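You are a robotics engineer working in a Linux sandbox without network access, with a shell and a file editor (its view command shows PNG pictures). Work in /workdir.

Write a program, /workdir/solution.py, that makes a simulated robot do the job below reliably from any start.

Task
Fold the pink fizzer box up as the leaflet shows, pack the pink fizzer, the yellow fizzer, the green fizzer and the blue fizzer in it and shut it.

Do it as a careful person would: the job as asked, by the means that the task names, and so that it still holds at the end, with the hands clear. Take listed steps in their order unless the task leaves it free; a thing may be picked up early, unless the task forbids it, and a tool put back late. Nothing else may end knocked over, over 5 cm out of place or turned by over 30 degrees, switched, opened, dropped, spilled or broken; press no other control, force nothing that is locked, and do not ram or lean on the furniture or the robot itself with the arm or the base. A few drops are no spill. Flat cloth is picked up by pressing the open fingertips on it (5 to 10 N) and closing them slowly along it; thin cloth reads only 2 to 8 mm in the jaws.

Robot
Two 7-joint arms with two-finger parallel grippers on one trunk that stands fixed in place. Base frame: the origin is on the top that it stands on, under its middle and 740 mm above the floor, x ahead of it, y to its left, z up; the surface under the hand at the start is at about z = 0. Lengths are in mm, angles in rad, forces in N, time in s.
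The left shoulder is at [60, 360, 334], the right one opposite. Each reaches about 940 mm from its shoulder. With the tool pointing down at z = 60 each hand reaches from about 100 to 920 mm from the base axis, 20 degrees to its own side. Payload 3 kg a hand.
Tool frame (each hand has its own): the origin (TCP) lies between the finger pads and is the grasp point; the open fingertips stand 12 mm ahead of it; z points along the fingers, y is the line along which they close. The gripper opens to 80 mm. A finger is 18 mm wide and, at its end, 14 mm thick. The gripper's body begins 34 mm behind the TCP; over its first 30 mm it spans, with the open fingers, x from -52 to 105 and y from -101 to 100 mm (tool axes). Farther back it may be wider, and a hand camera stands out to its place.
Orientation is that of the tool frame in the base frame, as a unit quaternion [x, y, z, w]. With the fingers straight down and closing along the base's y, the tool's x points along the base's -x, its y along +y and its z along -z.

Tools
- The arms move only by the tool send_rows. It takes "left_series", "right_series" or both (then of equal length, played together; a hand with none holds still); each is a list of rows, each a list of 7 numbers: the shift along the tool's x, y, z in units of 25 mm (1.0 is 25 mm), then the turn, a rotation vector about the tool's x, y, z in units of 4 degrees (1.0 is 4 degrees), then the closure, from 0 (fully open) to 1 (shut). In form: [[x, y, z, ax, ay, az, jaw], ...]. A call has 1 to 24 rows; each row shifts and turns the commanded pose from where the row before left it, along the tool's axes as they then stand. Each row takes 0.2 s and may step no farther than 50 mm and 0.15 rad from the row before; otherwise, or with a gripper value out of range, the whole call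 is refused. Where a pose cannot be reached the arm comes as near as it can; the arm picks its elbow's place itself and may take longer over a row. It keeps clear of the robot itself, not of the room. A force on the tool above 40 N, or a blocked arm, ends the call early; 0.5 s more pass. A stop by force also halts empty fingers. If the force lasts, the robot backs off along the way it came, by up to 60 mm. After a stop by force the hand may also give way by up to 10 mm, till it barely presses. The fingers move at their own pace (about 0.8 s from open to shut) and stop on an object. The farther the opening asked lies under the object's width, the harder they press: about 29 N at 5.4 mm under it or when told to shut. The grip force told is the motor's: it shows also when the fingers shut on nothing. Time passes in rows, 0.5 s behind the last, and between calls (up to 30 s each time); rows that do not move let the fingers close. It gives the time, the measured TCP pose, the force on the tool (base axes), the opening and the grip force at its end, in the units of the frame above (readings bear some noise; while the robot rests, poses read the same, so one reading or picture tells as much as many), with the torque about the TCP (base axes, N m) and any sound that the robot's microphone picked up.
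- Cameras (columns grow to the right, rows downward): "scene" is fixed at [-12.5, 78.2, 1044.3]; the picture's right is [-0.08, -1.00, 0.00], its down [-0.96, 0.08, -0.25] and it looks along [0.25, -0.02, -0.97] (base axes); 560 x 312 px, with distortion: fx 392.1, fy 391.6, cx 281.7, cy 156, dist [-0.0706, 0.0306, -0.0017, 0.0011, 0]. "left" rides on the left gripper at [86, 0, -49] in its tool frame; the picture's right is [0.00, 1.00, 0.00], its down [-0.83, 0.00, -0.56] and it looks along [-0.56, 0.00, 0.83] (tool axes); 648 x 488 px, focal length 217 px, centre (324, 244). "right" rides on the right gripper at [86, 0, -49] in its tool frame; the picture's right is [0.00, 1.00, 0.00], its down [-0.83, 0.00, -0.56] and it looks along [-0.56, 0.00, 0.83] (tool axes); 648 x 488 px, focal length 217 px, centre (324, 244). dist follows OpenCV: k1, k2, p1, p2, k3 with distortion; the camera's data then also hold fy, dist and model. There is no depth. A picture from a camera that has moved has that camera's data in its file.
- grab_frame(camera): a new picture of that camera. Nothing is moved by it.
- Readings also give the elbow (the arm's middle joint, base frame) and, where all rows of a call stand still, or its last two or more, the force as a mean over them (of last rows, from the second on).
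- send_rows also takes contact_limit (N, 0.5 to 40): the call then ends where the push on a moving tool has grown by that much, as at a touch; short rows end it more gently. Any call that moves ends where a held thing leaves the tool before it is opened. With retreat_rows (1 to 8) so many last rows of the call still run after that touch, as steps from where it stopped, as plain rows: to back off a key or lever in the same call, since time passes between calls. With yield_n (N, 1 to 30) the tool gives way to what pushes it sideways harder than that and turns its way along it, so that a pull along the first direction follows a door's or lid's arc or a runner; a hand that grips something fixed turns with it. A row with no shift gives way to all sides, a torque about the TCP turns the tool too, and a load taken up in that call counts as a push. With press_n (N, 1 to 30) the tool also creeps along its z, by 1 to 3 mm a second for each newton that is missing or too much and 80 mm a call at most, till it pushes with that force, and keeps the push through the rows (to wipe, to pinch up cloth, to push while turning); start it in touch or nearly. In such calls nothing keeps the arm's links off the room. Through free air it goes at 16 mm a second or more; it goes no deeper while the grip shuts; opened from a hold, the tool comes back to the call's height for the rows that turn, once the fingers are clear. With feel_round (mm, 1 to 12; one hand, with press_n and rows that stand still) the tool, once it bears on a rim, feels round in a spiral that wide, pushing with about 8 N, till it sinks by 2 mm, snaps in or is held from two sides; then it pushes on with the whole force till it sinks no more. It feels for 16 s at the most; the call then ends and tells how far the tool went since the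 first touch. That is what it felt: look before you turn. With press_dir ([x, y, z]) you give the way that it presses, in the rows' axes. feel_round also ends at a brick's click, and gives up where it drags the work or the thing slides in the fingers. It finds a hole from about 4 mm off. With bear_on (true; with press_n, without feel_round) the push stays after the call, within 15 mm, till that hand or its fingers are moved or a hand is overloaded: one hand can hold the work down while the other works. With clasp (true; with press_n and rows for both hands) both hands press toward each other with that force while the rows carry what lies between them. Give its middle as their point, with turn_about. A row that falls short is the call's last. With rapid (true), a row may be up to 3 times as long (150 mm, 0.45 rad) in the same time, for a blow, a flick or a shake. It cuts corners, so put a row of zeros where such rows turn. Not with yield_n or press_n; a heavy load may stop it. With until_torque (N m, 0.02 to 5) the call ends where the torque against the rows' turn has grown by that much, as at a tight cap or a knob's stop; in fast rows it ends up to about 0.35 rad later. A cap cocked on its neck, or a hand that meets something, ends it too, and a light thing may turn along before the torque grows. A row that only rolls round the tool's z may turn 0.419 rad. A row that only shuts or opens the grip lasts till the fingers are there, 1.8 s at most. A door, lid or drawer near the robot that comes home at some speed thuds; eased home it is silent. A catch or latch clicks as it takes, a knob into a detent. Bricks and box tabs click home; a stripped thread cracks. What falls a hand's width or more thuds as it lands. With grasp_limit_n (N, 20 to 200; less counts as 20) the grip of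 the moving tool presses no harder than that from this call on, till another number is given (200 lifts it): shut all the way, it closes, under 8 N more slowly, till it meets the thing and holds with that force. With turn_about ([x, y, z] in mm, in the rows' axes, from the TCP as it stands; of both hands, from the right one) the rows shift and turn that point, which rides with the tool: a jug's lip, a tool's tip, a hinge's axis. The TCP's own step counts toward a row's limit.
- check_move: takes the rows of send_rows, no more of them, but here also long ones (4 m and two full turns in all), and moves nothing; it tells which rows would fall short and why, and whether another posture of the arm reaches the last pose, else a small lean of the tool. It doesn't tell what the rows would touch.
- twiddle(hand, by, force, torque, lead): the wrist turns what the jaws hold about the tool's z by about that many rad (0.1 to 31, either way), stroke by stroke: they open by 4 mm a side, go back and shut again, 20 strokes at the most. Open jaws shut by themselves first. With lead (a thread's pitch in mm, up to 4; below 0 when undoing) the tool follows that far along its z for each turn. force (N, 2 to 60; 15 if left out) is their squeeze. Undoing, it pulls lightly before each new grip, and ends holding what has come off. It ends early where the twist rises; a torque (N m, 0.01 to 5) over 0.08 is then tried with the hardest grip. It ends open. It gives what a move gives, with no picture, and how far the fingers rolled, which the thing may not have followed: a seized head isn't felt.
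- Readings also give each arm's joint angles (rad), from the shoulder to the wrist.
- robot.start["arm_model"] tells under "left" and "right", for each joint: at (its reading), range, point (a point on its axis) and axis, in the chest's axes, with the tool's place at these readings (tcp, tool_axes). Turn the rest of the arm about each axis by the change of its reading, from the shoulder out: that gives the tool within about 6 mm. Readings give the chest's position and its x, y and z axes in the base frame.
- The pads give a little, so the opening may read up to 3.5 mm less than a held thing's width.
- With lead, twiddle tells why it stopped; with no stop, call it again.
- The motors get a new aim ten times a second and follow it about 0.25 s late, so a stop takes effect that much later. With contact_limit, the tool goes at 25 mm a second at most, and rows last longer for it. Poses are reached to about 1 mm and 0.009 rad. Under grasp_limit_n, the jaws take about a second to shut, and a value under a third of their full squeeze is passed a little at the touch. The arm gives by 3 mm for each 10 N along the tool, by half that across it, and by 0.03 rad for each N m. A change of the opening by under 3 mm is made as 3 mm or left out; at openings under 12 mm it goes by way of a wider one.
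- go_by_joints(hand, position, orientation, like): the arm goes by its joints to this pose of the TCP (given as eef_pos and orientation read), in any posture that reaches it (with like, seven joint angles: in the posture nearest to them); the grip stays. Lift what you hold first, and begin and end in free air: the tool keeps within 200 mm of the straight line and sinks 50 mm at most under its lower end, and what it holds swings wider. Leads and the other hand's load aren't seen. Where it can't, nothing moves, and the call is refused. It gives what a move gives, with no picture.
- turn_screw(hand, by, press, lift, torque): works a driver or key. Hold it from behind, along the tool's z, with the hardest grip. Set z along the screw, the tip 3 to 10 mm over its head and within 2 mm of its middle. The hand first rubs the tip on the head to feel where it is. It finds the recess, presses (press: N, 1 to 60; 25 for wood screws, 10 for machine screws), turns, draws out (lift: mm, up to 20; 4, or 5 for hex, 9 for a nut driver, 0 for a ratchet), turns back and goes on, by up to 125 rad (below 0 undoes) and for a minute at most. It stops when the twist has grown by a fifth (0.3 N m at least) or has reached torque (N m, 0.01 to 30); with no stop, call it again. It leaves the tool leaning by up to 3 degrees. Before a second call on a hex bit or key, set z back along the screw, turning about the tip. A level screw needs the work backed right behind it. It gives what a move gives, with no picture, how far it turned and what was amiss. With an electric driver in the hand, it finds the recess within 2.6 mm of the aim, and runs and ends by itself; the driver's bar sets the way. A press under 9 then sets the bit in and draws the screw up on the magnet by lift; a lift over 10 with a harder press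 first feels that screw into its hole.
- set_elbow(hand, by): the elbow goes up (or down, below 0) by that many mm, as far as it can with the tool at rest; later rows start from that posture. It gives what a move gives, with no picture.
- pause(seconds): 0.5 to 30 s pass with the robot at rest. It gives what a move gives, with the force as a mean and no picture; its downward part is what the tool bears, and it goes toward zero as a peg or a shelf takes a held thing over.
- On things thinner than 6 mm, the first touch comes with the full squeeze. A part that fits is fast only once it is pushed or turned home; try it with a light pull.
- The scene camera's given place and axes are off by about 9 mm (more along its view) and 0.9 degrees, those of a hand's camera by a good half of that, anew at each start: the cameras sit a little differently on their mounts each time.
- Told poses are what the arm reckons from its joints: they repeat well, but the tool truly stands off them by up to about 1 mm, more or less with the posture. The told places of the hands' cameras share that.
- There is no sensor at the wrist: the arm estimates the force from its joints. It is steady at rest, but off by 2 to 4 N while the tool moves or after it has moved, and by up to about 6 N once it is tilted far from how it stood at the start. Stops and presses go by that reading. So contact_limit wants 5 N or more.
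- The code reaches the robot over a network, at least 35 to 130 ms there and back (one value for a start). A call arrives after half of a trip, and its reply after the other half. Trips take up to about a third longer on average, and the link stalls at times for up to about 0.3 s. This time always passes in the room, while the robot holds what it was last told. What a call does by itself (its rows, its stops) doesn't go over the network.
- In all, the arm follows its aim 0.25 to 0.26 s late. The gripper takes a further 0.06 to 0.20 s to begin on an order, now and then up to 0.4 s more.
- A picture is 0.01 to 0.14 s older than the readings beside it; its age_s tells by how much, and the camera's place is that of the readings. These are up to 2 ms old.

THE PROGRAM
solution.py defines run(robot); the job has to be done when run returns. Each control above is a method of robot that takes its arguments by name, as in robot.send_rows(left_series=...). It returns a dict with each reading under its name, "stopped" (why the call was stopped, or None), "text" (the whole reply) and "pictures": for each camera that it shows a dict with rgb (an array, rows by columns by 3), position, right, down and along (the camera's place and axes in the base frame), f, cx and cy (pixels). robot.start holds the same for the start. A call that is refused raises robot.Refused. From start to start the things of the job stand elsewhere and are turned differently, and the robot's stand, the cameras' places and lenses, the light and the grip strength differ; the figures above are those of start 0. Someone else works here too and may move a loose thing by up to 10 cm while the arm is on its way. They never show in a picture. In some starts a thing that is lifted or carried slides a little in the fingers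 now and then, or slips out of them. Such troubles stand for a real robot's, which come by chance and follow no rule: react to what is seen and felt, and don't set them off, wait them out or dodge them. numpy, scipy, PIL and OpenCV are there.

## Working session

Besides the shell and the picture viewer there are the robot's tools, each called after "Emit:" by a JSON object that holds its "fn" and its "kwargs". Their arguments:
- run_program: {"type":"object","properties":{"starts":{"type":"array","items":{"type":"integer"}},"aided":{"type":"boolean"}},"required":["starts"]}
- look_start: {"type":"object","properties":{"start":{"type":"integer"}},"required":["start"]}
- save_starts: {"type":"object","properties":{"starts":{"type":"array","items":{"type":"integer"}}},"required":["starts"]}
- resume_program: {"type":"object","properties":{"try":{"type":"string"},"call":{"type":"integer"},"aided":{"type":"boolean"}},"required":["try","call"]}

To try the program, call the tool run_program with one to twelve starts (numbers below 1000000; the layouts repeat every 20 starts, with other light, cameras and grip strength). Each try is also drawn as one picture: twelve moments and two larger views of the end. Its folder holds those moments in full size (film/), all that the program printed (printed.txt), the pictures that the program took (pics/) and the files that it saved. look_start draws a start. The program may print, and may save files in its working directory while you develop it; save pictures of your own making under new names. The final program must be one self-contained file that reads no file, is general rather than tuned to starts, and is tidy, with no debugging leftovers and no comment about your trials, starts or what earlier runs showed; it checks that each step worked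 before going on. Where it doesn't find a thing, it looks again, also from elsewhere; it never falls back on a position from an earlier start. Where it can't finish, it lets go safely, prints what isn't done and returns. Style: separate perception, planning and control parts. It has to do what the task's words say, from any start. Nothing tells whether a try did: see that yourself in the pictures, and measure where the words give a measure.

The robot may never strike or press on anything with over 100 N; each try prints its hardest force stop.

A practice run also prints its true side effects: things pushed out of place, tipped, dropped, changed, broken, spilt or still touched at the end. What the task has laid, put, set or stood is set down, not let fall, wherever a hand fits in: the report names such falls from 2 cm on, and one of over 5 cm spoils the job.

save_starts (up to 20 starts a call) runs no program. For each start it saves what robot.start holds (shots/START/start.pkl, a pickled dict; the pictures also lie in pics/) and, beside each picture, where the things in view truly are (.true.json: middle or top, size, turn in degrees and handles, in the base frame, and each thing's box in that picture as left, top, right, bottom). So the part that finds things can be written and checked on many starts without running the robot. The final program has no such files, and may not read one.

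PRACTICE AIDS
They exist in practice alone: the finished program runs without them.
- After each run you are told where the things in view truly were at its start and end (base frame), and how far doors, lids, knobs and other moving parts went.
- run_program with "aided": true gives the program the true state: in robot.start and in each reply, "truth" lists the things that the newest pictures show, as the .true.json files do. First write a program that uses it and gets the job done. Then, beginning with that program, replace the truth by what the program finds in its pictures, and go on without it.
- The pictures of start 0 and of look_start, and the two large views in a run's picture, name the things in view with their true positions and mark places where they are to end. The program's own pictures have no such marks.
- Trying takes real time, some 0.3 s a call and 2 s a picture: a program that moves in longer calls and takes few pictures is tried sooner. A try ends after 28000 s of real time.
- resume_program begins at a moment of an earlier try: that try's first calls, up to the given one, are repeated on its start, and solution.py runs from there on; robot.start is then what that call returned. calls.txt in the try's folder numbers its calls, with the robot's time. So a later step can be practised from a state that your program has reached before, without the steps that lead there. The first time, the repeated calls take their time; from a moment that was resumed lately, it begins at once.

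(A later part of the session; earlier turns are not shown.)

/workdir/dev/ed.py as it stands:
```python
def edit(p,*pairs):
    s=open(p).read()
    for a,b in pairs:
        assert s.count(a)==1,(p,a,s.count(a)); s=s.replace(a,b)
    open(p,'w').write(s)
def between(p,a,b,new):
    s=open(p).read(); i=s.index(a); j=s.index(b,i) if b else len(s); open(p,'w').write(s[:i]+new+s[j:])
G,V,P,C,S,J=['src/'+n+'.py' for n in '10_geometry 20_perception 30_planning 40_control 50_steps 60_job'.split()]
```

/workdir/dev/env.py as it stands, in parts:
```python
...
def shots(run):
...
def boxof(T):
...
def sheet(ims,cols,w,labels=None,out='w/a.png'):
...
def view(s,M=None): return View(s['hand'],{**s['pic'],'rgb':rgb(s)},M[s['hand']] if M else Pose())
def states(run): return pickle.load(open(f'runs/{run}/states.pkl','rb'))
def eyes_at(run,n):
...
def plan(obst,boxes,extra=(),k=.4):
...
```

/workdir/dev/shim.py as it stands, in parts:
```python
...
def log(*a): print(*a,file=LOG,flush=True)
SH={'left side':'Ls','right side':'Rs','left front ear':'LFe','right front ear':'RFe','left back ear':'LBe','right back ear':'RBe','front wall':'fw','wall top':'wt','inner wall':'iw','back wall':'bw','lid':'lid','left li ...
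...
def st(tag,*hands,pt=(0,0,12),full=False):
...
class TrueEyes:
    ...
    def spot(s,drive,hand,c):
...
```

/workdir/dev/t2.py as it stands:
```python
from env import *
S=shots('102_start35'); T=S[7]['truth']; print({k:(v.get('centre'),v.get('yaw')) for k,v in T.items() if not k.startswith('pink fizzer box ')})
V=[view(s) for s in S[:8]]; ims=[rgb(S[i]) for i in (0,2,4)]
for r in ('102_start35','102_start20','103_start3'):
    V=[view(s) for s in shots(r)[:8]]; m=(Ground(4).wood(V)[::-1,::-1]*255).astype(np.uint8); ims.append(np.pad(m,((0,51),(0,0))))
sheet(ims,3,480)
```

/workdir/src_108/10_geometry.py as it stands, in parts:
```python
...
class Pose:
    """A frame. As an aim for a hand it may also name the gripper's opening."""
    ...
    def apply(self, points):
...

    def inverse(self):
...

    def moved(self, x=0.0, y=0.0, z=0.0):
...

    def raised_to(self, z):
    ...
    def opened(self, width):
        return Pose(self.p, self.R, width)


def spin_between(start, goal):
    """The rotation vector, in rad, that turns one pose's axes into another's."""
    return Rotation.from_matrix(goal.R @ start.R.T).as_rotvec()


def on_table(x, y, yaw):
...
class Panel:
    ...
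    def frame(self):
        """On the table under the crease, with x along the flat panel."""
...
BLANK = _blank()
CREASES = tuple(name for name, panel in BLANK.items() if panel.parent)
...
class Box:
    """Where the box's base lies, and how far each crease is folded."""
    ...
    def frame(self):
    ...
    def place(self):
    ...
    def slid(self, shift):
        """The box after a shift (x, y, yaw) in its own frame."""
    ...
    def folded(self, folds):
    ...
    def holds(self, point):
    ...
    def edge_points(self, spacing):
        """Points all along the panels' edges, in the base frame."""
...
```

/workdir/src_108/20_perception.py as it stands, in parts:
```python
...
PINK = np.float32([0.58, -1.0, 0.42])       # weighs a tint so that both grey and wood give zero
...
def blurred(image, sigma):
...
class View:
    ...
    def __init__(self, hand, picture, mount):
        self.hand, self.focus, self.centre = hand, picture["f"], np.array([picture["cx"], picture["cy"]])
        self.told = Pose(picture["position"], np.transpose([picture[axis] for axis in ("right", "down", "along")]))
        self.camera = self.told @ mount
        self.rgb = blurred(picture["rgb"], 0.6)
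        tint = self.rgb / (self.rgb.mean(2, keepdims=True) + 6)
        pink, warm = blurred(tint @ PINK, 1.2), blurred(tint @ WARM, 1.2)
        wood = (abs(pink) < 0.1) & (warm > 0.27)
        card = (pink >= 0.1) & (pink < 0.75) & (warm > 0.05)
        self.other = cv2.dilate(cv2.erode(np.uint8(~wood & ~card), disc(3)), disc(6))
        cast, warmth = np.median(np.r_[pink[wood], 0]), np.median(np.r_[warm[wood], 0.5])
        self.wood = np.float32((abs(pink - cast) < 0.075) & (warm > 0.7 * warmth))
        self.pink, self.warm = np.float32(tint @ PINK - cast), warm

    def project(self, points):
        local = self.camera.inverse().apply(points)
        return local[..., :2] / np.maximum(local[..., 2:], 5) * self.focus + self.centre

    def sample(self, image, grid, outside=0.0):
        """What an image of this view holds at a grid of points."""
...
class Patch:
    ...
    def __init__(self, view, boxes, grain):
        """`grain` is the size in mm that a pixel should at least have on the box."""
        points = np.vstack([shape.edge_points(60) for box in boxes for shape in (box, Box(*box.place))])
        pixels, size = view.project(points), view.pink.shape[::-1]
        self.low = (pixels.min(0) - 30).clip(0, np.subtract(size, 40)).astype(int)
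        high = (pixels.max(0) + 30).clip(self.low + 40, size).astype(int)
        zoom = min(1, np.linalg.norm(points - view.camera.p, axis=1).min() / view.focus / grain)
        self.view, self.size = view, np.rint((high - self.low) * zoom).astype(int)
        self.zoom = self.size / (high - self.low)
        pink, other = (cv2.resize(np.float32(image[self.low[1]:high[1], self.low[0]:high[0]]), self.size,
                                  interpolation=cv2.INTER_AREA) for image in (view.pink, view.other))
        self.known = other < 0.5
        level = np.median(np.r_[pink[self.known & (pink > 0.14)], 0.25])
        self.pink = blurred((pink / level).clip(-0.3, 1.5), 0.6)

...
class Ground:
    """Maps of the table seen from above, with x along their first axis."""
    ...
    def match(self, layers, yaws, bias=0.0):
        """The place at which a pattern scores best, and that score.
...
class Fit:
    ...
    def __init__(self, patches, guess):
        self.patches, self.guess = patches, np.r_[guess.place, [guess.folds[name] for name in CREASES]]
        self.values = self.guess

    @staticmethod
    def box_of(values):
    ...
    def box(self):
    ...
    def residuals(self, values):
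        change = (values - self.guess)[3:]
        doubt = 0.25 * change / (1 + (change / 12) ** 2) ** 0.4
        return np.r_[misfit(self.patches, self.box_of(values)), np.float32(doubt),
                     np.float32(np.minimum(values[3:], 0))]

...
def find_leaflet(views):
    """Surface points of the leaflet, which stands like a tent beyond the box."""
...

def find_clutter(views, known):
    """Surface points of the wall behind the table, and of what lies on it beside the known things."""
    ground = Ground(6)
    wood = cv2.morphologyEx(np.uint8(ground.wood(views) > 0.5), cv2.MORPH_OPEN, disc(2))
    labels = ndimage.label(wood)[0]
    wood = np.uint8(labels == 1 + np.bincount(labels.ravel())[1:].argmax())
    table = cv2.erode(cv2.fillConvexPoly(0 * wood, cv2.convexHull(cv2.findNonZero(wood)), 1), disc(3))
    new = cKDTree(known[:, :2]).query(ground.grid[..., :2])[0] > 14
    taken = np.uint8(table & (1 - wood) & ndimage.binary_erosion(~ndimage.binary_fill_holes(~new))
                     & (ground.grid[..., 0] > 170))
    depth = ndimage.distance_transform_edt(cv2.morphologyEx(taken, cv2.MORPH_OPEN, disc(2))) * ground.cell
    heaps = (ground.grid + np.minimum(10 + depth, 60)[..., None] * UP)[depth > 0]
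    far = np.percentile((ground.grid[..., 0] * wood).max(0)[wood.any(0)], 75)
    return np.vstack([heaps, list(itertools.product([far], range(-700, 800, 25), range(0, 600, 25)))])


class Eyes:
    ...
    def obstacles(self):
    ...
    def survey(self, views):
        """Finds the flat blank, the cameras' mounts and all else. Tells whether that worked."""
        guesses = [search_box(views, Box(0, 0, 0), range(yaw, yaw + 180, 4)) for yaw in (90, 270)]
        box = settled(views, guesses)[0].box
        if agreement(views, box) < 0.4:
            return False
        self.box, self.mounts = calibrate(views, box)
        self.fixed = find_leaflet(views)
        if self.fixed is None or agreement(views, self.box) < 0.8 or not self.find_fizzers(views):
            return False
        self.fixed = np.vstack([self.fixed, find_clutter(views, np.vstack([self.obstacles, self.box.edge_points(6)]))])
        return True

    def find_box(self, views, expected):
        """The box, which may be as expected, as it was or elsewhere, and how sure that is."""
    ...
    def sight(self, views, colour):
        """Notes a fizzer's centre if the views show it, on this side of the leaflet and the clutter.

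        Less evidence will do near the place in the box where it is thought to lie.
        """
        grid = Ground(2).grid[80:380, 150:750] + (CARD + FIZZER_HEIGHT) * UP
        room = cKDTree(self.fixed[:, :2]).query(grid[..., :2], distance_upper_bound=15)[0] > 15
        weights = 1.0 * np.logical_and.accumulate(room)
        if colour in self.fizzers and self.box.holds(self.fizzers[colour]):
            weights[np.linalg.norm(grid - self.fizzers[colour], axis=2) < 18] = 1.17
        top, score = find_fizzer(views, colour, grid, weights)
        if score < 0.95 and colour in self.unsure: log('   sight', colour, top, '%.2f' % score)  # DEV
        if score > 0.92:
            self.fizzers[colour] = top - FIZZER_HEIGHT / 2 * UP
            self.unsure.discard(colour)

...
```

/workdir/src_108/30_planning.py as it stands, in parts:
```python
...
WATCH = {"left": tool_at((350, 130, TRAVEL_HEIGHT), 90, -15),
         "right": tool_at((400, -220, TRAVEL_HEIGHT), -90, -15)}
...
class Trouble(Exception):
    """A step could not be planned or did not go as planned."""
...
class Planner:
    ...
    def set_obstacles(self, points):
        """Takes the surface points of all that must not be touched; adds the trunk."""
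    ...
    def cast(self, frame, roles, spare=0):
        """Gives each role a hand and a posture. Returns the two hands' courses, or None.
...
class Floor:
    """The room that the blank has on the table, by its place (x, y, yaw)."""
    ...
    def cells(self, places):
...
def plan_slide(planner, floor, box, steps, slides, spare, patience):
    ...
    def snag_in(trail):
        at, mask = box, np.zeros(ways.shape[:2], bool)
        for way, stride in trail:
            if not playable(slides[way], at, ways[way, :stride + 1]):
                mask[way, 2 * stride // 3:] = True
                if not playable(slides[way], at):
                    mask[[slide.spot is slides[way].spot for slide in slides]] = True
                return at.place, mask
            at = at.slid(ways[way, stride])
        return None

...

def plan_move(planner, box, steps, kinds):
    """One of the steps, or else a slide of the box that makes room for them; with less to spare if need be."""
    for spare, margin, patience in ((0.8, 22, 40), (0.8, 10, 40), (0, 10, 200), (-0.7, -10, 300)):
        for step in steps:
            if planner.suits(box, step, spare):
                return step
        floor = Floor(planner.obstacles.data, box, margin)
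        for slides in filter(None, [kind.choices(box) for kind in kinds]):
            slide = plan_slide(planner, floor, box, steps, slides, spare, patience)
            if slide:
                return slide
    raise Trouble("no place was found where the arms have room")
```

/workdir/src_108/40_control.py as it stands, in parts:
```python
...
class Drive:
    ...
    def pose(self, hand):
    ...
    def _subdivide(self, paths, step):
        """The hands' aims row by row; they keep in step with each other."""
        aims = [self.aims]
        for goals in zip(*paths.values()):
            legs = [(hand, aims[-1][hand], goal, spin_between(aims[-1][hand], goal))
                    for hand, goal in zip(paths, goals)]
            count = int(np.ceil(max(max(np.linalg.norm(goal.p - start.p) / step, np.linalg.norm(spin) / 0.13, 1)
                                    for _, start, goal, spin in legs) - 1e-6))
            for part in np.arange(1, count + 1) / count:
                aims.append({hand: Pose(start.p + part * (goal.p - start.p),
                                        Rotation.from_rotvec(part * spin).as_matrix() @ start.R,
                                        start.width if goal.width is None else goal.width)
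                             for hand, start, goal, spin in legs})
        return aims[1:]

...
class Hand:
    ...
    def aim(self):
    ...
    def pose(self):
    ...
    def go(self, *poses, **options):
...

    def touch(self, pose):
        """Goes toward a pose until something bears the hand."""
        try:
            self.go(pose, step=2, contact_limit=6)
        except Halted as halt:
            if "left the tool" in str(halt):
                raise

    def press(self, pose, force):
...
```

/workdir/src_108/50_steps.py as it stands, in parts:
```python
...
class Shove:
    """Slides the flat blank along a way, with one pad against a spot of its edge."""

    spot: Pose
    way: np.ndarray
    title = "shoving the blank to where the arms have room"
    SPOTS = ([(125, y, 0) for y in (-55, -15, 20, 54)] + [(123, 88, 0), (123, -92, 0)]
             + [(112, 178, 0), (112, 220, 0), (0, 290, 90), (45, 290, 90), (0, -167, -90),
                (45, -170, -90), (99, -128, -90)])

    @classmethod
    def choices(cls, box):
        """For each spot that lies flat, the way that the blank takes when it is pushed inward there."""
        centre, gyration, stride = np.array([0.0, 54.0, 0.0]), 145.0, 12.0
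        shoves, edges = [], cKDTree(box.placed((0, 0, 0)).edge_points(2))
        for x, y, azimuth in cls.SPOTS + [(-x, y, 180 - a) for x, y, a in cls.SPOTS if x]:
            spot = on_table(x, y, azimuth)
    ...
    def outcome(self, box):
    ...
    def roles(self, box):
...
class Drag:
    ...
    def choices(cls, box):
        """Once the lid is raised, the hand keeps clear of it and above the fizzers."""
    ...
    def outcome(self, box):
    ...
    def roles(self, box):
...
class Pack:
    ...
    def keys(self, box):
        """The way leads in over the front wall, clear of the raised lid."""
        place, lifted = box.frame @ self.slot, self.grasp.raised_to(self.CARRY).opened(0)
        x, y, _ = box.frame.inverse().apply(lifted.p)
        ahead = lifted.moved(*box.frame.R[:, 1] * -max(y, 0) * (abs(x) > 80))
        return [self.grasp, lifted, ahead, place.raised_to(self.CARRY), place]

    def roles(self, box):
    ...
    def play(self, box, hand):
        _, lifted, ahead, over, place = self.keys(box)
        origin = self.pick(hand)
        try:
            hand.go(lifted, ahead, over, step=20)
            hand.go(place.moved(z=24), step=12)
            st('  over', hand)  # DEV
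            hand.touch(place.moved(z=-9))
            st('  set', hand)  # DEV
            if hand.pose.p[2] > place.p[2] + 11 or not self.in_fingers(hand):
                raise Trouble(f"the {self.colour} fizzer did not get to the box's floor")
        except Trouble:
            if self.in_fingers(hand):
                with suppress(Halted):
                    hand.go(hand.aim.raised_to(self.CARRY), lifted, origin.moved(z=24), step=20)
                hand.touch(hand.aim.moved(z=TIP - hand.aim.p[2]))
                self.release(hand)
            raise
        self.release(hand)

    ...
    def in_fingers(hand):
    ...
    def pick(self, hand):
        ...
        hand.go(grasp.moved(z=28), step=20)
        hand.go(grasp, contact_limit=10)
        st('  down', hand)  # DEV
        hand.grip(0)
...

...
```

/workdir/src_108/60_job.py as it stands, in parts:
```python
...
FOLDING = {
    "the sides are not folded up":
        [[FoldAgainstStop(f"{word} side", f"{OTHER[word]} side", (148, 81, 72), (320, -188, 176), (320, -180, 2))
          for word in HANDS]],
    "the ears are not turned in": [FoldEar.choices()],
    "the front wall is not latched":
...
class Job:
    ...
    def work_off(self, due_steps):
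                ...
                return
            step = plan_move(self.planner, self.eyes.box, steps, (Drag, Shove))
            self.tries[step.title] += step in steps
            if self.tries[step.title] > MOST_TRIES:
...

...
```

```bash
cd /workdir; cat > dev/t.py <<'E'
exec(open('dev/ed.py').read())
edit(V,('''        Less evidence will do near the place in the box where it is thought to lie.
''','''        Less evidence will do near the place where it is thought to lie, most of all off the pink card.
'''),('''        if colour in self.fizzers and self.box.holds(self.fizzers[colour]):
            weights[np.linalg.norm(grid - self.fizzers[colour], axis=2) < 18] = 1.17
''','''        if colour in self.fizzers:
            centre = self.fizzers[colour]
            weights[np.linalg.norm(grid - centre, axis=2) < 18] = (
                1.17 if colour == "pink" and self.box.holds(centre) else 1.35)
'''))
edit(C,('''    def touch(self, pose):
        """Goes toward a pose until something bears the hand."""
        try:
            self.go(pose, step=2, contact_limit=6)
        except Halted as halt:
            if "left the tool" in str(halt):
                raise
''','''    def touch(self, pose, force=6):
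        """Goes down toward a pose until something bears the hand. Returns the height that is left."""
        try:
            self.go(pose, step=2, contact_limit=force)
        except Halted as halt:
            if "left the tool" in str(halt):
                raise
        return self.pose.p[2] - pose.p[2]
'''),('''                aims.append({hand: Pose(start.p + part * (goal.p - start.p),
                                        Rotation.from_rotvec(part * spin).as_matrix() @ start.R,
                                        start.width if goal.width is None else goal.width)
                             for hand, start, goal, spin in legs})
''','''                aims.append({hand: start.toward(goal, part) for hand, start, goal in legs})
'''),('''            legs = [(hand, aims[-1][hand], goal, spin_between(aims[-1][hand], goal))
                    for hand, goal in zip(paths, goals)]
            count = int(np.ceil(max(max(np.linalg.norm(goal.p - start.p) / step, np.linalg.norm(spin) / 0.13, 1)
                                    for _, start, goal, spin in legs) - 1e-6))
''','''            legs = [(hand, aims[-1][hand], goal) for hand, goal in zip(paths, goals)]
            count = int(np.ceil(max(max(np.linalg.norm(goal.p - start.p) / step,
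                                        np.linalg.norm(spin_between(start, goal)) / 0.13, 1)
                                    for _, start, goal in legs) - 1e-6))
'''))
edit(G,('''        return Pose(self.p, self.R, width)

''','''        return Pose(self.p, self.R, width)

    def toward(self, goal, part):
        return Pose(self.p + part * (goal.p - self.p),
                    Rotation.from_rotvec(part * spin_between(self, goal)).as_matrix() @ self.R,
                    self.width if goal.width is None else goal.width)

'''))
edit(S,('''        """The way leads in over the front wall, clear of the raised lid."""
''','''        """The way leads well past the shoulder and in over the front wall, clear of the raised lid."""
'''),('''        return [self.grasp, lifted, ahead, place.raised_to(self.CARRY), place]
''','''        ahead = ahead.moved(x=max(0, 310 - ahead.p[0]) * (abs(ahead.p[1]) > 380))
        over = place.raised_to(self.CARRY)
        return [self.grasp, lifted, ahead, ahead.toward(over, 0.4), over, place]
'''),('''        _, lifted, ahead, over, place = self.keys(box)
''','''        _, *carry, place = self.keys(box)
'''),('''            hand.go(lifted, ahead, over, step=20)
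''','''            hand.go(*carry, step=20)
'''),('''            hand.touch(place.moved(z=-9))
            st('  set', hand)  # DEV
            if hand.pose.p[2] > place.p[2] + 11 or not self.in_fingers(hand):
''','''            if hand.touch(place.moved(z=-9)) > 16:
                hand.touch(place, 12)
            st('  set', hand)  # DEV
            if hand.pose.p[2] > place.p[2] + 12 or not self.in_fingers(hand):
'''),('''                    hand.go(hand.aim.raised_to(self.CARRY), lifted, origin.moved(z=24), step=20)
''','''                    hand.go(hand.aim.raised_to(self.CARRY), *carry[1::-1], origin.moved(z=24), step=20)
'''),('''        hand.go(grasp, contact_limit=10)
''','''        if hand.touch(grasp, 10) > 7:
            raise Trouble(f"the fingers did not get down beside the {self.colour} fizzer")
'''))
E
python3 dev/t.py; grep -n "def edit" -A12 dev/ed.py | head -30; sed -n 1,30p runs/108_start78/log.txt | cut -c1-160
```

```text
1:def edit(p,*pairs):
2-    s=open(p).read()
3-    for a,b in pairs:
4-        assert s.count(a)==1,(p,a,s.count(a)); s=s.replace(a,b)
5-    open(p,'w').write(s)
6-def between(p,a,b,new):
7-    s=open(p).read(); i=s.index(a); j=s.index(b,i) if b else len(s); open(p,'w').write(s[:i]+new+s[j:])
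8-G,V,P,C,S,J=['src/'+n+'.py' for n in '10_geometry 20_perception 30_planning 40_control 50_steps 60_job'.split()]
seen n=17 1.00 (310,-160,235) | err [ 2.6  1.2 -0.2]
   slide 0 0 to [ 315.2 -181.   175.2] in 3 tested 19 2 level 0.8 22
== shoving the blank to where the arms have room [-9.8  0.2 -2.3] la ra
   gap 54 l m0.99 room 20 r m0.39 room inf
   stayed [-2.  -1.3  0.7] 0.94
  shoved l[ 72.2 -58.1   3.2] w80 F[-1  1  0] box=316,-152,2/-127/0
seen n=31 0.99 (318,-151,233) | err [2.8 0.5 0.4]
   slide 5 0 to [ 316.1 -186.   175.5] in 3 tested 16 2 level 0.8 22
== shoving the blank to where the arms have room [-8.2  0.2 -2.4] lc ra
   gap 56 l m0.83 room 31 r m0.40 room inf
   stayed [-0.6  0.3  0.1] 0.97
  shoved l[ 70.5 -95.3   3.3] w80 F[ 0 -2 -1] box=324,-145,2/-129/0
seen n=45 0.99 (326,-144,231) | err [2.6 0.9 0.2]
   slide 19 18 to [ 319.  -185.   175.7] in 2 tested 7 1 level 0.8 22
== shoving the blank to where the arms have room [ 81.  -33.1 -44.5] ra la
   gap 105 l m0.44 room inf r m0.65 room 80
   stayed [-1.2 -0.6  0.1] 0.95
  shoved r[154.  145.5   3.4] w80 F[-1  0  1] box=180,-273,2/-144/0
seen n=60 0.98 (182,-272,216) | err [ 2.   0.7 -0.3]
   slide 10 5 to [ 297.5 -224.7  173.8] in 5 tested 27 25 level -0.7 10
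== shoving the blank to where the arms have room [-0. 72. -0.] lc ra
   gap 88 l m0.71 room 18 r m0.42 room inf
   stayed [-1.1 -2.5  0.3] 0.96
  shoved l[ -0.2 -55.4   3.3] w80 F[ 0 -1 -1] box=222,-330,2/-143/0
seen n=74 0.96 (223,-329,217) | err [1.8 0.6 0.2]
   slide 9 2 to [ 302.5 -239.3  168.7] in 4 tested 25 16 level -0.7 10
== shoving the blank to where the arms have room [ -4.9 -32.7  -4. ] rc la
   gap 305 l m0.44 room inf r m0.19 room inf
   stayed [ 0.9  0.2 -0.2] 0.93
  shoved r[ 56.  217.8   8.6] w80 F[-1  4 13] box=201,-298,2/-146/0
```

```bash
cd /workdir; cat > dev/t.py <<'E'
from env import *
run='108_start78'
S=[s for s in shots(run) if s['tag']=='survey']
e,P=eyes_at(run,min(states(run)))
V=[view(s,e.mounts) for s in S]
g=Ground(3)
top=V[-1].sample(V[-1].rgb,g.grid)
oth=np.min([v.sample(np.float32(v.other),g.grid,1) for v in V],0)
im=np.uint8(top.clip(0,255)); im2=np.uint8(np.dstack([oth*200]*3))
for m in (im,im2):
    for p in e.box.edge_points(4): i,j=((p[:2]-g.LOW)/3).astype(int); m[i,j]=(255,0,0)
    for p in e.fixed:
        if p[2]<70:
            i,j=((p[:2]-g.LOW)/3).astype(int)
            if i<m.shape[0] and j<m.shape[1]: m[i,j]=(0,0,255)
sheet([m[::-1,::-1][40:280,200:500] for m in (im,im2)],2,600)
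E
python3 dev/t.py
```

```text
(no output)
```

View /workdir/w/a.png

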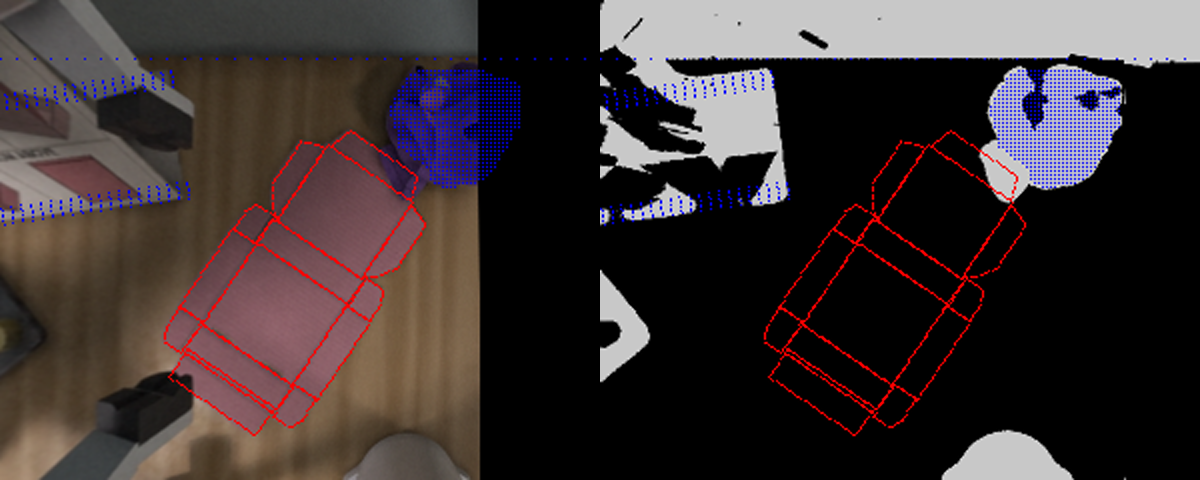

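```bash
cd /workdir; cat > dev/t.py <<'E'
from env import *
out=[]
for f in sorted(glob.glob('runs/10[4-8]_*/log.txt')):
    b=None; pend=None
    for l in open(f):
        m=re.match(r'seen n=\d+ [\d.]+ \((-?\d+),(-?\d+),(-?\d+)\)',l)
        if m:
            nb=Box(*map(float,m.groups()))
            if pend is not None:
                e=b.slid(pend); E=np.linalg.norm(e.edge_points(40)-nb.edge_points(40),axis=1).max(); D=np.linalg.norm(e.edge_points(40)-b.edge_points(40),axis=1).max()
                out.append((int(D),int(E),f[5:16]))
            b=nb; pend=None
        m=re.match(r'== shoving.*\[(.*)\]',l)
        if m: pend=np.array(m[1].split(),float)
        if 'TROUBLE' in l: pend=None
print(*['%d:%d'%o[:2]+(o[2][-3:] if o[1]>40 else '') for o in sorted(out)])
E
python3 dev/t.py
```

```text
12:0 12:0 15:4 16:1 16:2 16:3 24:1 24:2 28:5 30:4 30:4 33:3 33:5 34:2 36:1 42:8 43:3 43:4 43:6 46:2 46:2 46:4 47:4 48:0 50:2 51:3 57:5 57:5 57:34 60:4 60:6 61:4 61:5 61:15 63:4 67:3 68:2 71:7 71:7 72:5 72:13 83:4 83:9 83:10 83:10 84:2 86:9 96:2 100:5 100:10 102:1 102:7 110:27 114:8 114:8 117:6 120:3 120:8 123:14 123:15 128:5 129:14 132:1 132:1 133:4 135:6 143:5 143:14 144:1 150:14 153:11 154:3 156:8 157:8 157:8 157:23 171:17 173:14 179:13 179:21 183:10 185:14 188:2 194:15 199:2 199:6 199:12 199:12 199:18 203:1 203:9 226:28 228:7 228:15 231:28 232:9 232:33 263:14 279:72t40 282:7 311:202t78 313:32 328:51t40
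```

```bash
cd /workdir; cat > dev/t.py <<'E'
exec(open('dev/ed.py').read())
edit(V,('''    """Surface points of the wall behind the table, and of what lies on it beside the known things."""
''','''    """Surface points of the wall behind the table, and of what lies beside the known things or on the blank."""
'''),('def find_clutter(views, known):','def find_clutter(views, things, blank):'),
('''    new = cKDTree(known[:, :2]).query(ground.grid[..., :2])[0] > 14
    taken = np.uint8(table & (1 - wood) & ndimage.binary_erosion(~ndimage.binary_fill_holes(~new))
                     & (ground.grid[..., 0] > 170))
''','''    things, blank = (ndimage.binary_fill_holes(cKDTree(points[:, :2]).query(ground.grid[..., :2])[0] < 19)
                     for points in (things, blank))
    covered = np.min([view.sample(view.other, ground.grid, 1) for view in views], 0) > 0
    taken = np.uint8(table & (1 - wood) & ~things & (covered | ~blank) & (ground.grid[..., 0] > 170))
'''),('''find_clutter(views, np.vstack([self.obstacles, self.box.edge_points(6)]))])''','''find_clutter(views, self.obstacles, self.box.edge_points(6))])'''))
edit(P,('''ways[way, :stride + 1])
    return None

''','''ways[way, :min(stride + 1, 16)])
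    return None


def plan_escape(planner, box, slides):
    """A slide that draws the blank out from under a thing that lies on it, or None."""
    points, edges = planner.obstacles.data, box.edge_points(3)
    points = points[points[:, 2] < 70] * (1, 1, 0)
    on_edge = points[cKDTree(edges).query(points)[0] < 4]
    if len(on_edge) < 8:
        return None
    snag, floor = on_edge.mean(0), Floor(planner.obstacles.data, box, -10)
    away = snag - points[np.linalg.norm(points - snag, axis=1) < 150].mean(0)

    def gain(slide):
        return ((slide.outcome(box).frame @ box.frame.inverse()).apply(snag) - snag) @ away / np.linalg.norm(away)

    for slide in sorted((replace(slide, way=slide.way[:5]) for slide in slides), key=gain, reverse=True):
        if (gain(slide) > 25 and floor.room[floor.cells(slide.outcome(box).place)] > 0
                and planner.cast(box.frame, slide.roles(box), -0.7)):
            return slide
    return None

'''),('''    for spare, margin, patience in ((0.8''','''    choices = list(filter(None, [kind.choices(box) for kind in kinds]))
    escape = plan_escape(planner, box, sum(choices, []))
    if escape:
        return escape
    for spare, margin, patience in ((0.8'''),('''        for slides in filter(None, [kind.choices(box) for kind in kinds]):
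''','''        for slides in choices:
'''))
edit(S,('(112, 220, 0), (0, 290, 90)','(112, 220, 0), (97, 243, 70), (0, 290, 90)'),('''(45, 290, 90), (0, -167, -90),
                (45''','''(45, 290, 90),
                (0, -167, -90), (45'''))
E
python3 dev/t.py; cat > dev/t.py <<'E'
from env import *
from multiprocessing import Pool
def one(d):
    run=d[5:]
    S=[s for s in shots(run) if s['tag']=='survey']
    e,P=eyes_at(run,min(states(run))); n0=len(e.fixed)
    V=[view(s,e.mounts) for s in S]
    e.fixed=find_leaflet(V); e.fixed=np.vstack([e.fixed,find_clutter(V,e.obstacles,e.box.edge_points(6))]); P.set_obstacles(e.obstacles)
    s=plan_escape(P,e.box,Shove.choices(e.box)); o=[run,n0,len(e.fixed),s and (s.spot.p,s.way[-1])]
    if s:
        B=[e.box]
        for i in range(8):
            s=plan_move(P,B[-1],list(FOLDING.values())[0][0],(Drag,Shove))
            if not hasattr(s,'way'): break
            B.append(s.outcome(B[-1])); o.append((s.spot.p[:2],len(s.way)))
        sheet([plan(P.obstacles.data,B,k=.7)],1,1050)
    return o
with Pool(2) as p:
    for o in p.imap(one,sorted(glob.glob('runs/108_*'))): print(*o)
E
python3 dev/t.py
```

```text
   slide 10 3 to [ 320.5 -177.4  365.8] in 3 tested 31 1 level 0.8 22
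   slide 20 8 to [ 320.5 -177.4  365.8] in 2 tested 7 1 level 0.8 22
   slide 21 16 to [ 308.2 -147.5  175.4] in 2 tested 2 1 level 0.8 22
   slide 5 11 to [ 320.7 -148.5  169.8] in 1 tested 3 1 level 0.8 22
108_start60 3519 3519 (array([ 45., 290.,   0.]), array([ -9.5, -54.2,  -6.7])) (array([ 45., 290.]), 5) (array([ 45., 290.]), 4) (array([-112.,  178.]), 9)
108_start61 3540 3540 None
108_start65 3528 3528 None
108_start68 3577 3577 None
108_start69 3708 3710 None
108_start70 3610 3610 None
108_start72 3529 3529 None
108_start75 3459 3508 None
108_start76 3550 3550 None
108_start77 3520 3520 None
108_start78 3423 3535 (array([  0., 290.,   0.]), array([ -0., -60.,   0.])) (array([  0., 290.]), 5) (array([-112.,  220.]), 16) (array([123., -92.]), 12)
108_start79 3512 3512 None
```

View /workdir/w/a.png

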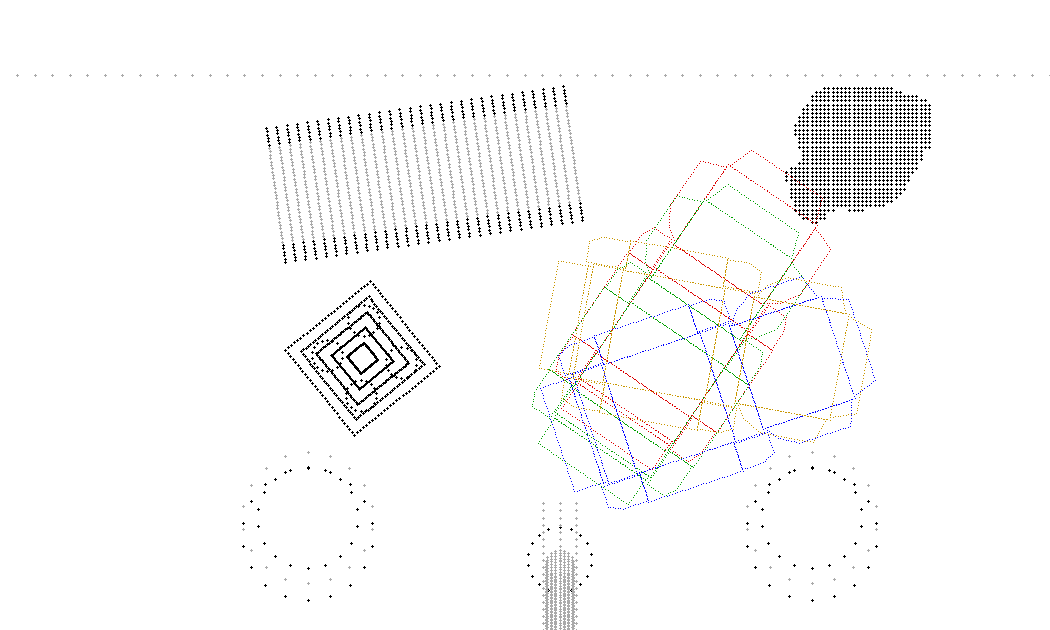

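```bash
cd /workdir; cp dev/t.py dev/t2.py; cat > dev/t.py <<'E'
exec(open('dev/ed.py').read())
edit(P,('''    for slide in sorted((replace(slide, way=slide.way[:5]) for slide in slides), key=gain, reverse=True):
''','''    free = [replace(slide, way=slide.way[:5]) for slide in slides
            if np.linalg.norm(points - box.frame.apply(slide.spot.p), axis=1).min() > 24]
    for slide in sorted(free, key=gain, reverse=True):
'''),('def plan_escape(planner, box, slides):\n    """A slide that','def plan_escape(planner, box, shoves):\n    """A shove that'))
s=open(P).read(); i=s.index('def plan_escape'); j=s.index('def plan_move'); s=s[:i]+s[i:j].replace('slide','shove')+s[j:]; open(P,'w').write(s)
edit(P,('''    choices = list(filter(None, [kind.choices(box) for kind in kinds]))
    escape = plan_escape(planner, box, sum(choices, []))
    if escape:
        return escape
''',''),('''        for slides in choices:
''','''        for slides in filter(None, [kind.choices(box) for kind in kinds]):
'''))
edit(J,('''            step = plan_move(self.planner, self.eyes.box, steps, (Drag, Shove))
''','''            step = (plan_escape(self.planner, self.eyes.box, Shove.choices(self.eyes.box))
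                    or plan_move(self.planner, self.eyes.box, steps, (Drag, Shove)))
'''))
E
python3 dev/t.py; cat > dev/t.py <<'E'
from env import *
ims=[]
for run in ('108_start60','108_start78','108_start75'):
    S=[s for s in shots(run) if s['tag']=='survey']
    e,P=eyes_at(run,min(states(run))); n0=len(e.fixed)
    V=[view(s,e.mounts) for s in S]
    e.fixed=find_leaflet(V); e.fixed=np.vstack([e.fixed,find_clutter(V,e.obstacles,e.box.edge_points(6))]); P.set_obstacles(e.obstacles)
    B=[e.box]; o=[]
    for i in range(8*(run[-1]!='5')):
        s=plan_escape(P,B[-1],Shove.choices(e.box)); o.append(bool(s))
        s=s or plan_move(P,B[-1],list(FOLDING.values())[0][0],(Drag,Shove))
        if not hasattr(s,'way'): break
        B.append(s.outcome(B[-1])); o.append((s.spot.p[:2],len(s.way)))
    ims.append(plan(P.obstacles.data,B[:2],k=.45)); print(o)
sheet(ims,2,675)
E
python3 dev/t.py
```

```text
   slide 10 3 to [ 320.5 -177.4  365.8] in 3 tested 31 1 level 0.8 22
   slide 20 8 to [ 320.5 -177.4  365.8] in 2 tested 7 1 level 0.8 22
[True, (array([ 45., 290.]), 5), False, (array([ 45., 290.]), 4), False, (array([-112.,  178.]), 9), False]
   slide 21 10 to [ 296.1 -203.   183.7] in 2 tested 3 2 level 0.8 22
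   slide 25 9 to [ 296.1 -203.   183.7] in 1 tested 1 1 level 0.8 22
[True, (array([ 97., 243.]), 5), False, (array([-112.,  220.]), 11), False, (array([ -99., -128.]), 10), False]
[]
```

View /workdir/w/a.png

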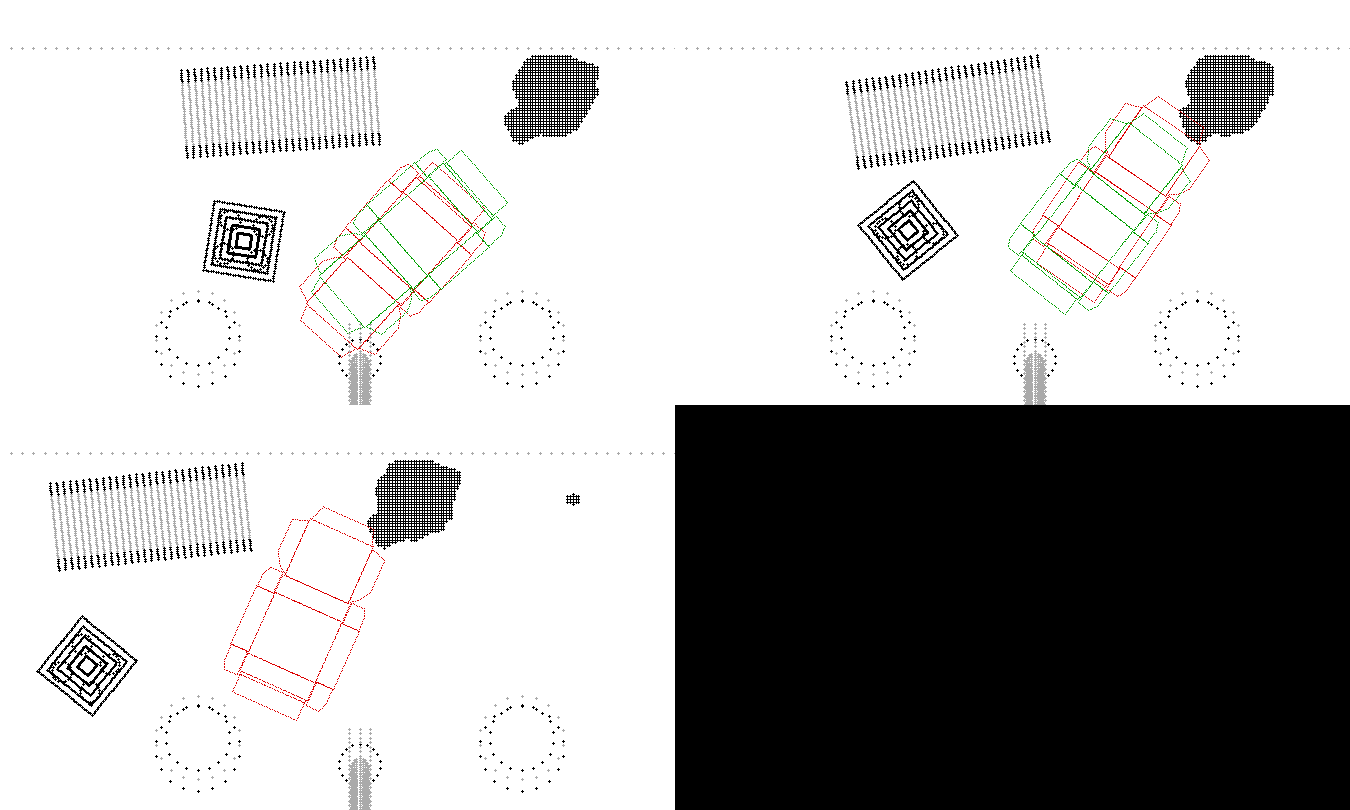

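```bash
cd /workdir; cat > dev/hf.py <<'E'
"refit the looks at which a side or wing is half folded; prints true/seen"
from env import *
from multiprocessing import Pool
def one(d):
    run=d[5:]; out=[]
    try: S=shots(run); ST=states(run)
    except Exception: return out
    if not ST: return out
    e,_=eyes_at(run,min(ST)); L=[s for s in S if s['tag']=='look']; last=Box(0,0,0); k=0
    for i in range(0,len(L)-1,2):
        T=boxof(L[i+1]['truth'])
        if np.linalg.norm(np.array(L[i]['reading']['left_eef_pos'])-WATCH['left'].p)>10: continue
        H=[n for n in CREASES if ('side' in n or 'wing' in n) and 8<T.folds[n]<35]
        if H and k<3:
            k+=1
            V=[view(s,e.mounts) for s in L[i:i+2]]
            base=T.folded({n:0 for n in CREASES if abs(T.folds[n])<4})
            e.box=base.folded({H[0]:0}); b,s=e.find_box(V,base.folded({H[0]:21}).slid((3,2,1)))
            out.append((run[-2:],SH[H[0]],T.folds[H[0]],b.folds[H[0]],max(abs(b.folds[n]-T.folds[n]) for n in CREASES if n not in H and T.folds[n]<30),np.linalg.norm((b.place-T.place)[:2])))
    return out
with Pool(2) as p:
    R=sum(p.map(one,sorted(glob.glob('runs/10[78]_*')),1),[])
print(*['%s%s %d%+d/%d'%(a,b,t,s-t,o) for a,b,t,s,o,_ in R],sep=' | ')
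for k in 'sw':
    E=np.array([r[3]-r[2] for r in R if r[1][1]==k]); print(k,len(E),E.mean().round(1),E.std().round(1),E.min().round(1),E.max().round(1),'place',np.mean([r[5] for r in R if r[1][1]==k]).round(2))
E
time python3 dev/hf.py; grep -nE "^==|^seen|TROUB|HALT|push|prised" runs/108_start65/log.txt | sed -n 8,60p | cut -c1-170
```

```text
22Ls 21-10/5 | 22Ls 23-2/0 | 22Ls 24-3/0 | 30Ls 21-6/4 | 30Ls 20-12/6 | 30Ls 21-5/3 | 37Ls 20+0/0 | 37Ls 20+0/0 | 37Ls 20-9/5 | 41Ls 20+0/0 | 41Ls 20+0/0 | 41Ls 18+0/0 | 45Ls 18-2/0 | 45Ls 20-2/0 | 45Ls 22-5/0 | 49Ls 22-1/0 | 49Ls 20-2/2 | 49Ls 20-2/1 | 55Ls 21-8/3 | 55Ls 21+0/0 | 55Rs 11+3/0 | 60Ls 22-1/0 | 60Ls 21+0/1 | 60Lw 20+0/0 | 61Rs 22-8/2 | 61Rs 22-7/4 | 61Rs 22-12/3 | 65Ls 18-11/4 | 68Ls 21+0/0 | 68Ls 21+0/0 | 68Rw 22-1/1 | 69Ls 22-5/3 | 69Ls 20-3/2 | 69Rw 15+2/0 | 70Ls 21-4/4 | 70Ls 21-5/3 | 70Lw 19+0/0 | 72Ls 21-5/2 | 72Ls 23-10/5 | 72Ls 24-3/0 | 75Ls 21+0/0 | 75Ls 21+0/0 | 75Ls 20+0/2 | 76Ls 22-4/0 | 76Ls 22-10/5 | 76Ls 21-5/2 | 77Rs 21+0/0 | 77Rs 21+0/0 | 77Rs 21+0/0 | 79Ls 21-4/3 | 79Ls 21-5/4 | 79Lw 21+0/0
s 47 -3.9 4.0 -12.4 3.8 place 1.01
w 5 0.0 1.3 -1.3 2.4 place 0.89
21:== shoving the blank to where the arms have room [ -0. -12.   0.] lc ra
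25:seen n=74 0.99 (249,-90,210) | err [0.8 0.4 0.3]
27:== shoving the blank to where the arms have room [  2.4 116.8 -30.9] ra la
31:seen n=89 0.99 (293,-191,179) | err [ 0.3  0.2 -0.5]
32:== folding the left side up  rc lc
35:  push -22 -0.1 r[29.6  0.1  2. ] w80 F[25  0  2] Ls=2 box=281,-192,2/180/0
38:  prised box=291,-194,2/178/0
40:seen n=114 0.99 (288,-194,178) Ls=6 LFe=3 LBe=4 | err [ 0.5 -0.9  0. ] Ls-11
41:== folding the left side up  rc lc
44:  push -26 1.7 r[26.2 -1.6  3.7] w80 F[26  1  6] Ls=22 box=276,-195,2/178/0
47:  prised Ls=31 box=287,-194,2/178/0
48:  push -62 1.7 r[-5.4 -0.2  1.1] w80 F[15  0  6] Ls=89 box=282,-195,2/178/0
51:  prised bw=0 Rs=4 Ls=65 box=324,-196,17/178/9
53:seen n=152 0.99 (286,-197,179) Ls=44 | err [-0.1 -1.1 -0.1]
55:== shoving the blank to where the arms have room [-134.8   26.3  -22.1] lc ra
59:seen n=167 0.99 (421,-226,157) | err [ 1.4 -1.3  0.2]
61:== shoving the blank to where the arms have room [ 23.5  -2.4 -11.7] rc la
65:seen n=180 0.99 (400,-212,146) | err [ 0.3 -1.2  0.2]
67:== shoving the blank to where the arms have room [ -2.4 116.8  30.9] rc la
71:   HALT n=191 right hand: row 4 (row 4: joint 5, 6 at its end (1 is at the shoulder); short by 14.0 mm and 0.0 rad
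72:   HALT n=193 right hand: row 1 (row 1: joint 5, 6 at its end (1 is at the shoulder); short by 23.0 mm and 0.0 rad
73:   HALT n=194 right hand: row 1 (row 1: joint 5, 6 at its end (1 is at the shoulder); short by 28.0 mm and 0.0 rad
74:   HALT n=196 right hand: row 1 (row 1: joint 5, 6 at its end (1 is at the shoulder); short by 28.0 mm and 0.0 rad
75:   HALT n=197 right hand: row 1 (row 1: joint 5, 6 at its end (1 is at the shoulder); short by 28.0 mm and 0.0 rad
76:   HALT n=199 right hand: row 1 (row 1: joint 5, 6 at its end (1 is at the shoulder); short by 28.0 mm and 0.0 rad
77:seen n=202 0.99 (343,-310,177) Ls=40 | err [ 0.5 -1.   0.4] Ls-7
79:== shoving the blank to where the arms have room [  -0. -132.    0.] rc la
83:seen n=215 0.99 (349,-177,177) | err [ 0.9 -0.8  0.4] Ls-7
85:== shoving the blank to where the arms have room [ 26.2  -4.9 -21.1] rc la
89:seen n=228 0.99 (320,-171,157) Ls=44 | err [ 0.7 -0.2  0.2]
90:== folding the right side up  lc ra
93:  push -50 4.8 l[1.8 1.2 3.3] w80 F[29 -1  9] Ls=50 box=304,-168,2/157/0
94:   HALT n=243 stopped in row 14 (left hand): the force on the tool passed its limit at 45 N (the readings are from [-4  2  0] [-1  2  0]
95:   TROUBLE stopped in row 14 (left hand): the force on the tool passed 
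98:seen n=250 0.98 (303,-168,157) | err [-0.1 -0.6  0.1] Ls-5
99:== folding the right side up  lc ra
102:  push -51 3.8 l[1.4 1.1 3.5] w80 F[27  1  7] Ls=54 box=290,-166,2/157/0
103:   HALT n=265 stopped in row 13 (left hand): the force on the tool passed its limit at 40 N (the readings are from [-1 -1 -1] [1 0 0]
104:   TROUBLE stopped in row 13 (left hand): the force on the tool passed 
106:seen n=272 0.96 (289,-165,156) | err [ 1.  -0.5 -0.2]
107:== folding the right side up  lc ra
110:  push -52 4.2 l[1.  1.4 3.4] w80 F[31 -2  6] Ls=56 box=278,-163,2/156/0
111:   HALT n=287 stopped in row 14 (left hand): the force on the tool passed its limit at 43 N (the readings are from [-5  0 -2] [ 3 -1  2]
112:   TROUBLE stopped in row 14 (left hand): the force on the tool passed 
114:seen n=294 0.96 (275,-162,156) | err [ 0.6 -0.5 -0.6]
115:== folding the right side up  lc ra
118:  push -51 4.5 l[2.1 1.6 3.5] w80 F[26  1  7] Ls=60 box=265,-161,2/156/0
119:   HALT n=309 stopped in row 14 (left hand): the force on the tool passed its limit at 41 N (the readings are from [-4 -2 -2] [ 1 -1  1]
120:   TROUBLE stopped in row 14 (left hand): the force on the tool passed 
122:seen n=316 0.96 (261,-159,155) | err [ 0.1 -0.1 -0.1]
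123:== folding the right side up  lc ra
126:  push -51 5.0 l[3.1 1.1 3.3] w80 F[27 -2  7] Ls=64 box=252,-158,2/156/0
127:   HALT n=331 stopped in row 14 (left hand): the force on the tool passed its limit at 41 N (the readings are from [-2 -2  0] [ 0 -1 -1]
real	2m30.361s
user	4m28.405s
sys	0m2.962s
```

```bash
cd /workdir; sed -i 's/if H and k<3:/if H and k<2:/' dev/hf.py; cp src/20_perception.py /tmp/v0.py; cat > dev/t.py <<'E'
exec(open('dev/ed.py').read())
edit(V,('''        self.pink, self.warm = np.float32(tint @ PINK - cast), warm
''','''        self.pink, self.warm = np.float32(tint @ PINK - cast), warm
        # A tint bleeds into dark pixels. Measured against the nearby card's light instead, it keeps its edges.
        light, weight = self.rgb.mean(2) + 6, self.pink.clip(0.04, 0.3) ** 3
        self.card = self.pink * light * blurred(weight, 1.5) / blurred(light * weight, 1.5)
'''),('for image in (view.pink, view.other))','for image in (view.card, view.other))'))
E
python3 dev/t.py; python3 dev/hf.py
```

```text
22Ls 21+0/0 | 22Ls 23-2/0 | 30Ls 21-4/0 | 30Ls 20-4/0 | 37Ls 20+0/0 | 37Ls 20+0/0 | 41Ls 20+0/0 | 41Ls 20-1/0 | 45Ls 18-1/0 | 45Ls 20+0/0 | 49Ls 22-1/0 | 49Ls 20-2/0 | 55Ls 21-3/0 | 55Ls 21+0/0 | 60Ls 22-4/0 | 60Ls 21+0/1 | 61Rs 22-5/0 | 61Rs 22-4/0 | 65Ls 18-11/4 | 68Ls 21+0/0 | 68Ls 21+0/0 | 69Ls 22-1/0 | 69Ls 20+0/0 | 70Ls 21-3/3 | 70Ls 21-3/0 | 72Ls 21+0/0 | 72Ls 23-2/0 | 75Ls 21+0/0 | 75Ls 21+0/0 | 76Ls 22-1/0 | 76Ls 22-4/0 | 77Rs 21+0/0 | 77Rs 21+0/0 | 79Ls 21+0/0 | 79Ls 21-3/1
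s 35 -2.0 2.3 -11.1 0.7 place 1.05/workdir/dev/hf.py:25: RuntimeWarning: Mean of empty slice.
  E=np.array([r[3]-r[2] for r in R if r[1][1]==k]); print(k,len(E),E.mean().round(1),E.std().round(1),E.min().round(1),E.max().round(1),'place',np.mean([r[5] for r in R if r[1][1]==k]).round(2))
numpy/_core/_methods.py:144: RuntimeWarning: invalid value encountered in scalar divide
  ret = ret.dtype.type(ret / rcount)
numpy/_core/_methods.py:222: RuntimeWarning: Degrees of freedom <= 0 for slice
  ret = _var(a, axis=axis, dtype=dtype, out=out, ddof=ddof,
numpy/_core/_methods.py:180: RuntimeWarning: invalid value encountered in divide
  arrmean = um.true_divide(arrmean, div, out=arrmean,
numpy/_core/_methods.py:214: RuntimeWarning: invalid value encountered in scalar divide
  ret = ret.dtype.type(ret / rcount)
Traceback (most recent call last):
  File "/workdir/dev/hf.py", line 25, in <module>
    E=np.array([r[3]-r[2] for r in R if r[1][1]==k]); print(k,len(E),E.mean().round(1),E.std().round(1),E.min().round(1),E.max().round(1),'place',np.mean([r[5] for r in R if r[1][1]==k]).round(2))
                                                                                                        ~~~~~^^
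ValueError: zero-size array to reduction operation minimum which has no identity
```

```bash
cd /workdir; sed -i "s/for k in 'sw':/for k in 's':/" dev/hf.py; cat > dev/t.py <<'E'
exec(open('dev/ed.py').read())
edit(V,('''        self.values = self.guess
''','''        self.values = self.guess
        self.trust = [1.0 if "ear" in name and guess.folds[BLANK[name].parent] < 45 else 0.25 for name in CREASES]
'''),('doubt = 0.25 * change','doubt = self.trust * change'))
E
python3 dev/t.py; python3 dev/hf.py
```

```text
22Ls 21+0/0 | 22Ls 23-2/0 | 30Ls 21-2/0 | 30Ls 20-3/0 | 37Ls 20+0/0 | 37Ls 20+0/0 | 41Ls 20-2/0 | 41Ls 20-1/0 | 45Ls 18-1/0 | 45Ls 20+0/0 | 49Ls 22-1/0 | 49Ls 20+0/0 | 55Ls 21-3/0 | 55Ls 21+0/0 | 60Ls 22-4/0 | 60Ls 21+0/1 | 61Rs 22-4/0 | 61Rs 22-4/0 | 65Ls 18+0/0 | 68Ls 21+0/0 | 68Ls 21+0/0 | 69Ls 22-1/0 | 69Ls 20+0/0 | 70Ls 21+0/0 | 70Ls 21+0/0 | 72Ls 21+0/0 | 72Ls 23-2/0 | 75Ls 21+0/0 | 75Ls 21+0/0 | 76Ls 22-1/0 | 76Ls 22-1/0 | 77Rs 21+2/0 | 77Rs 21+0/0 | 79Ls 21+0/0 | 79Ls 21+0/1
s 35 -1.2 1.5 -4.5 2.2 place 1.08
```

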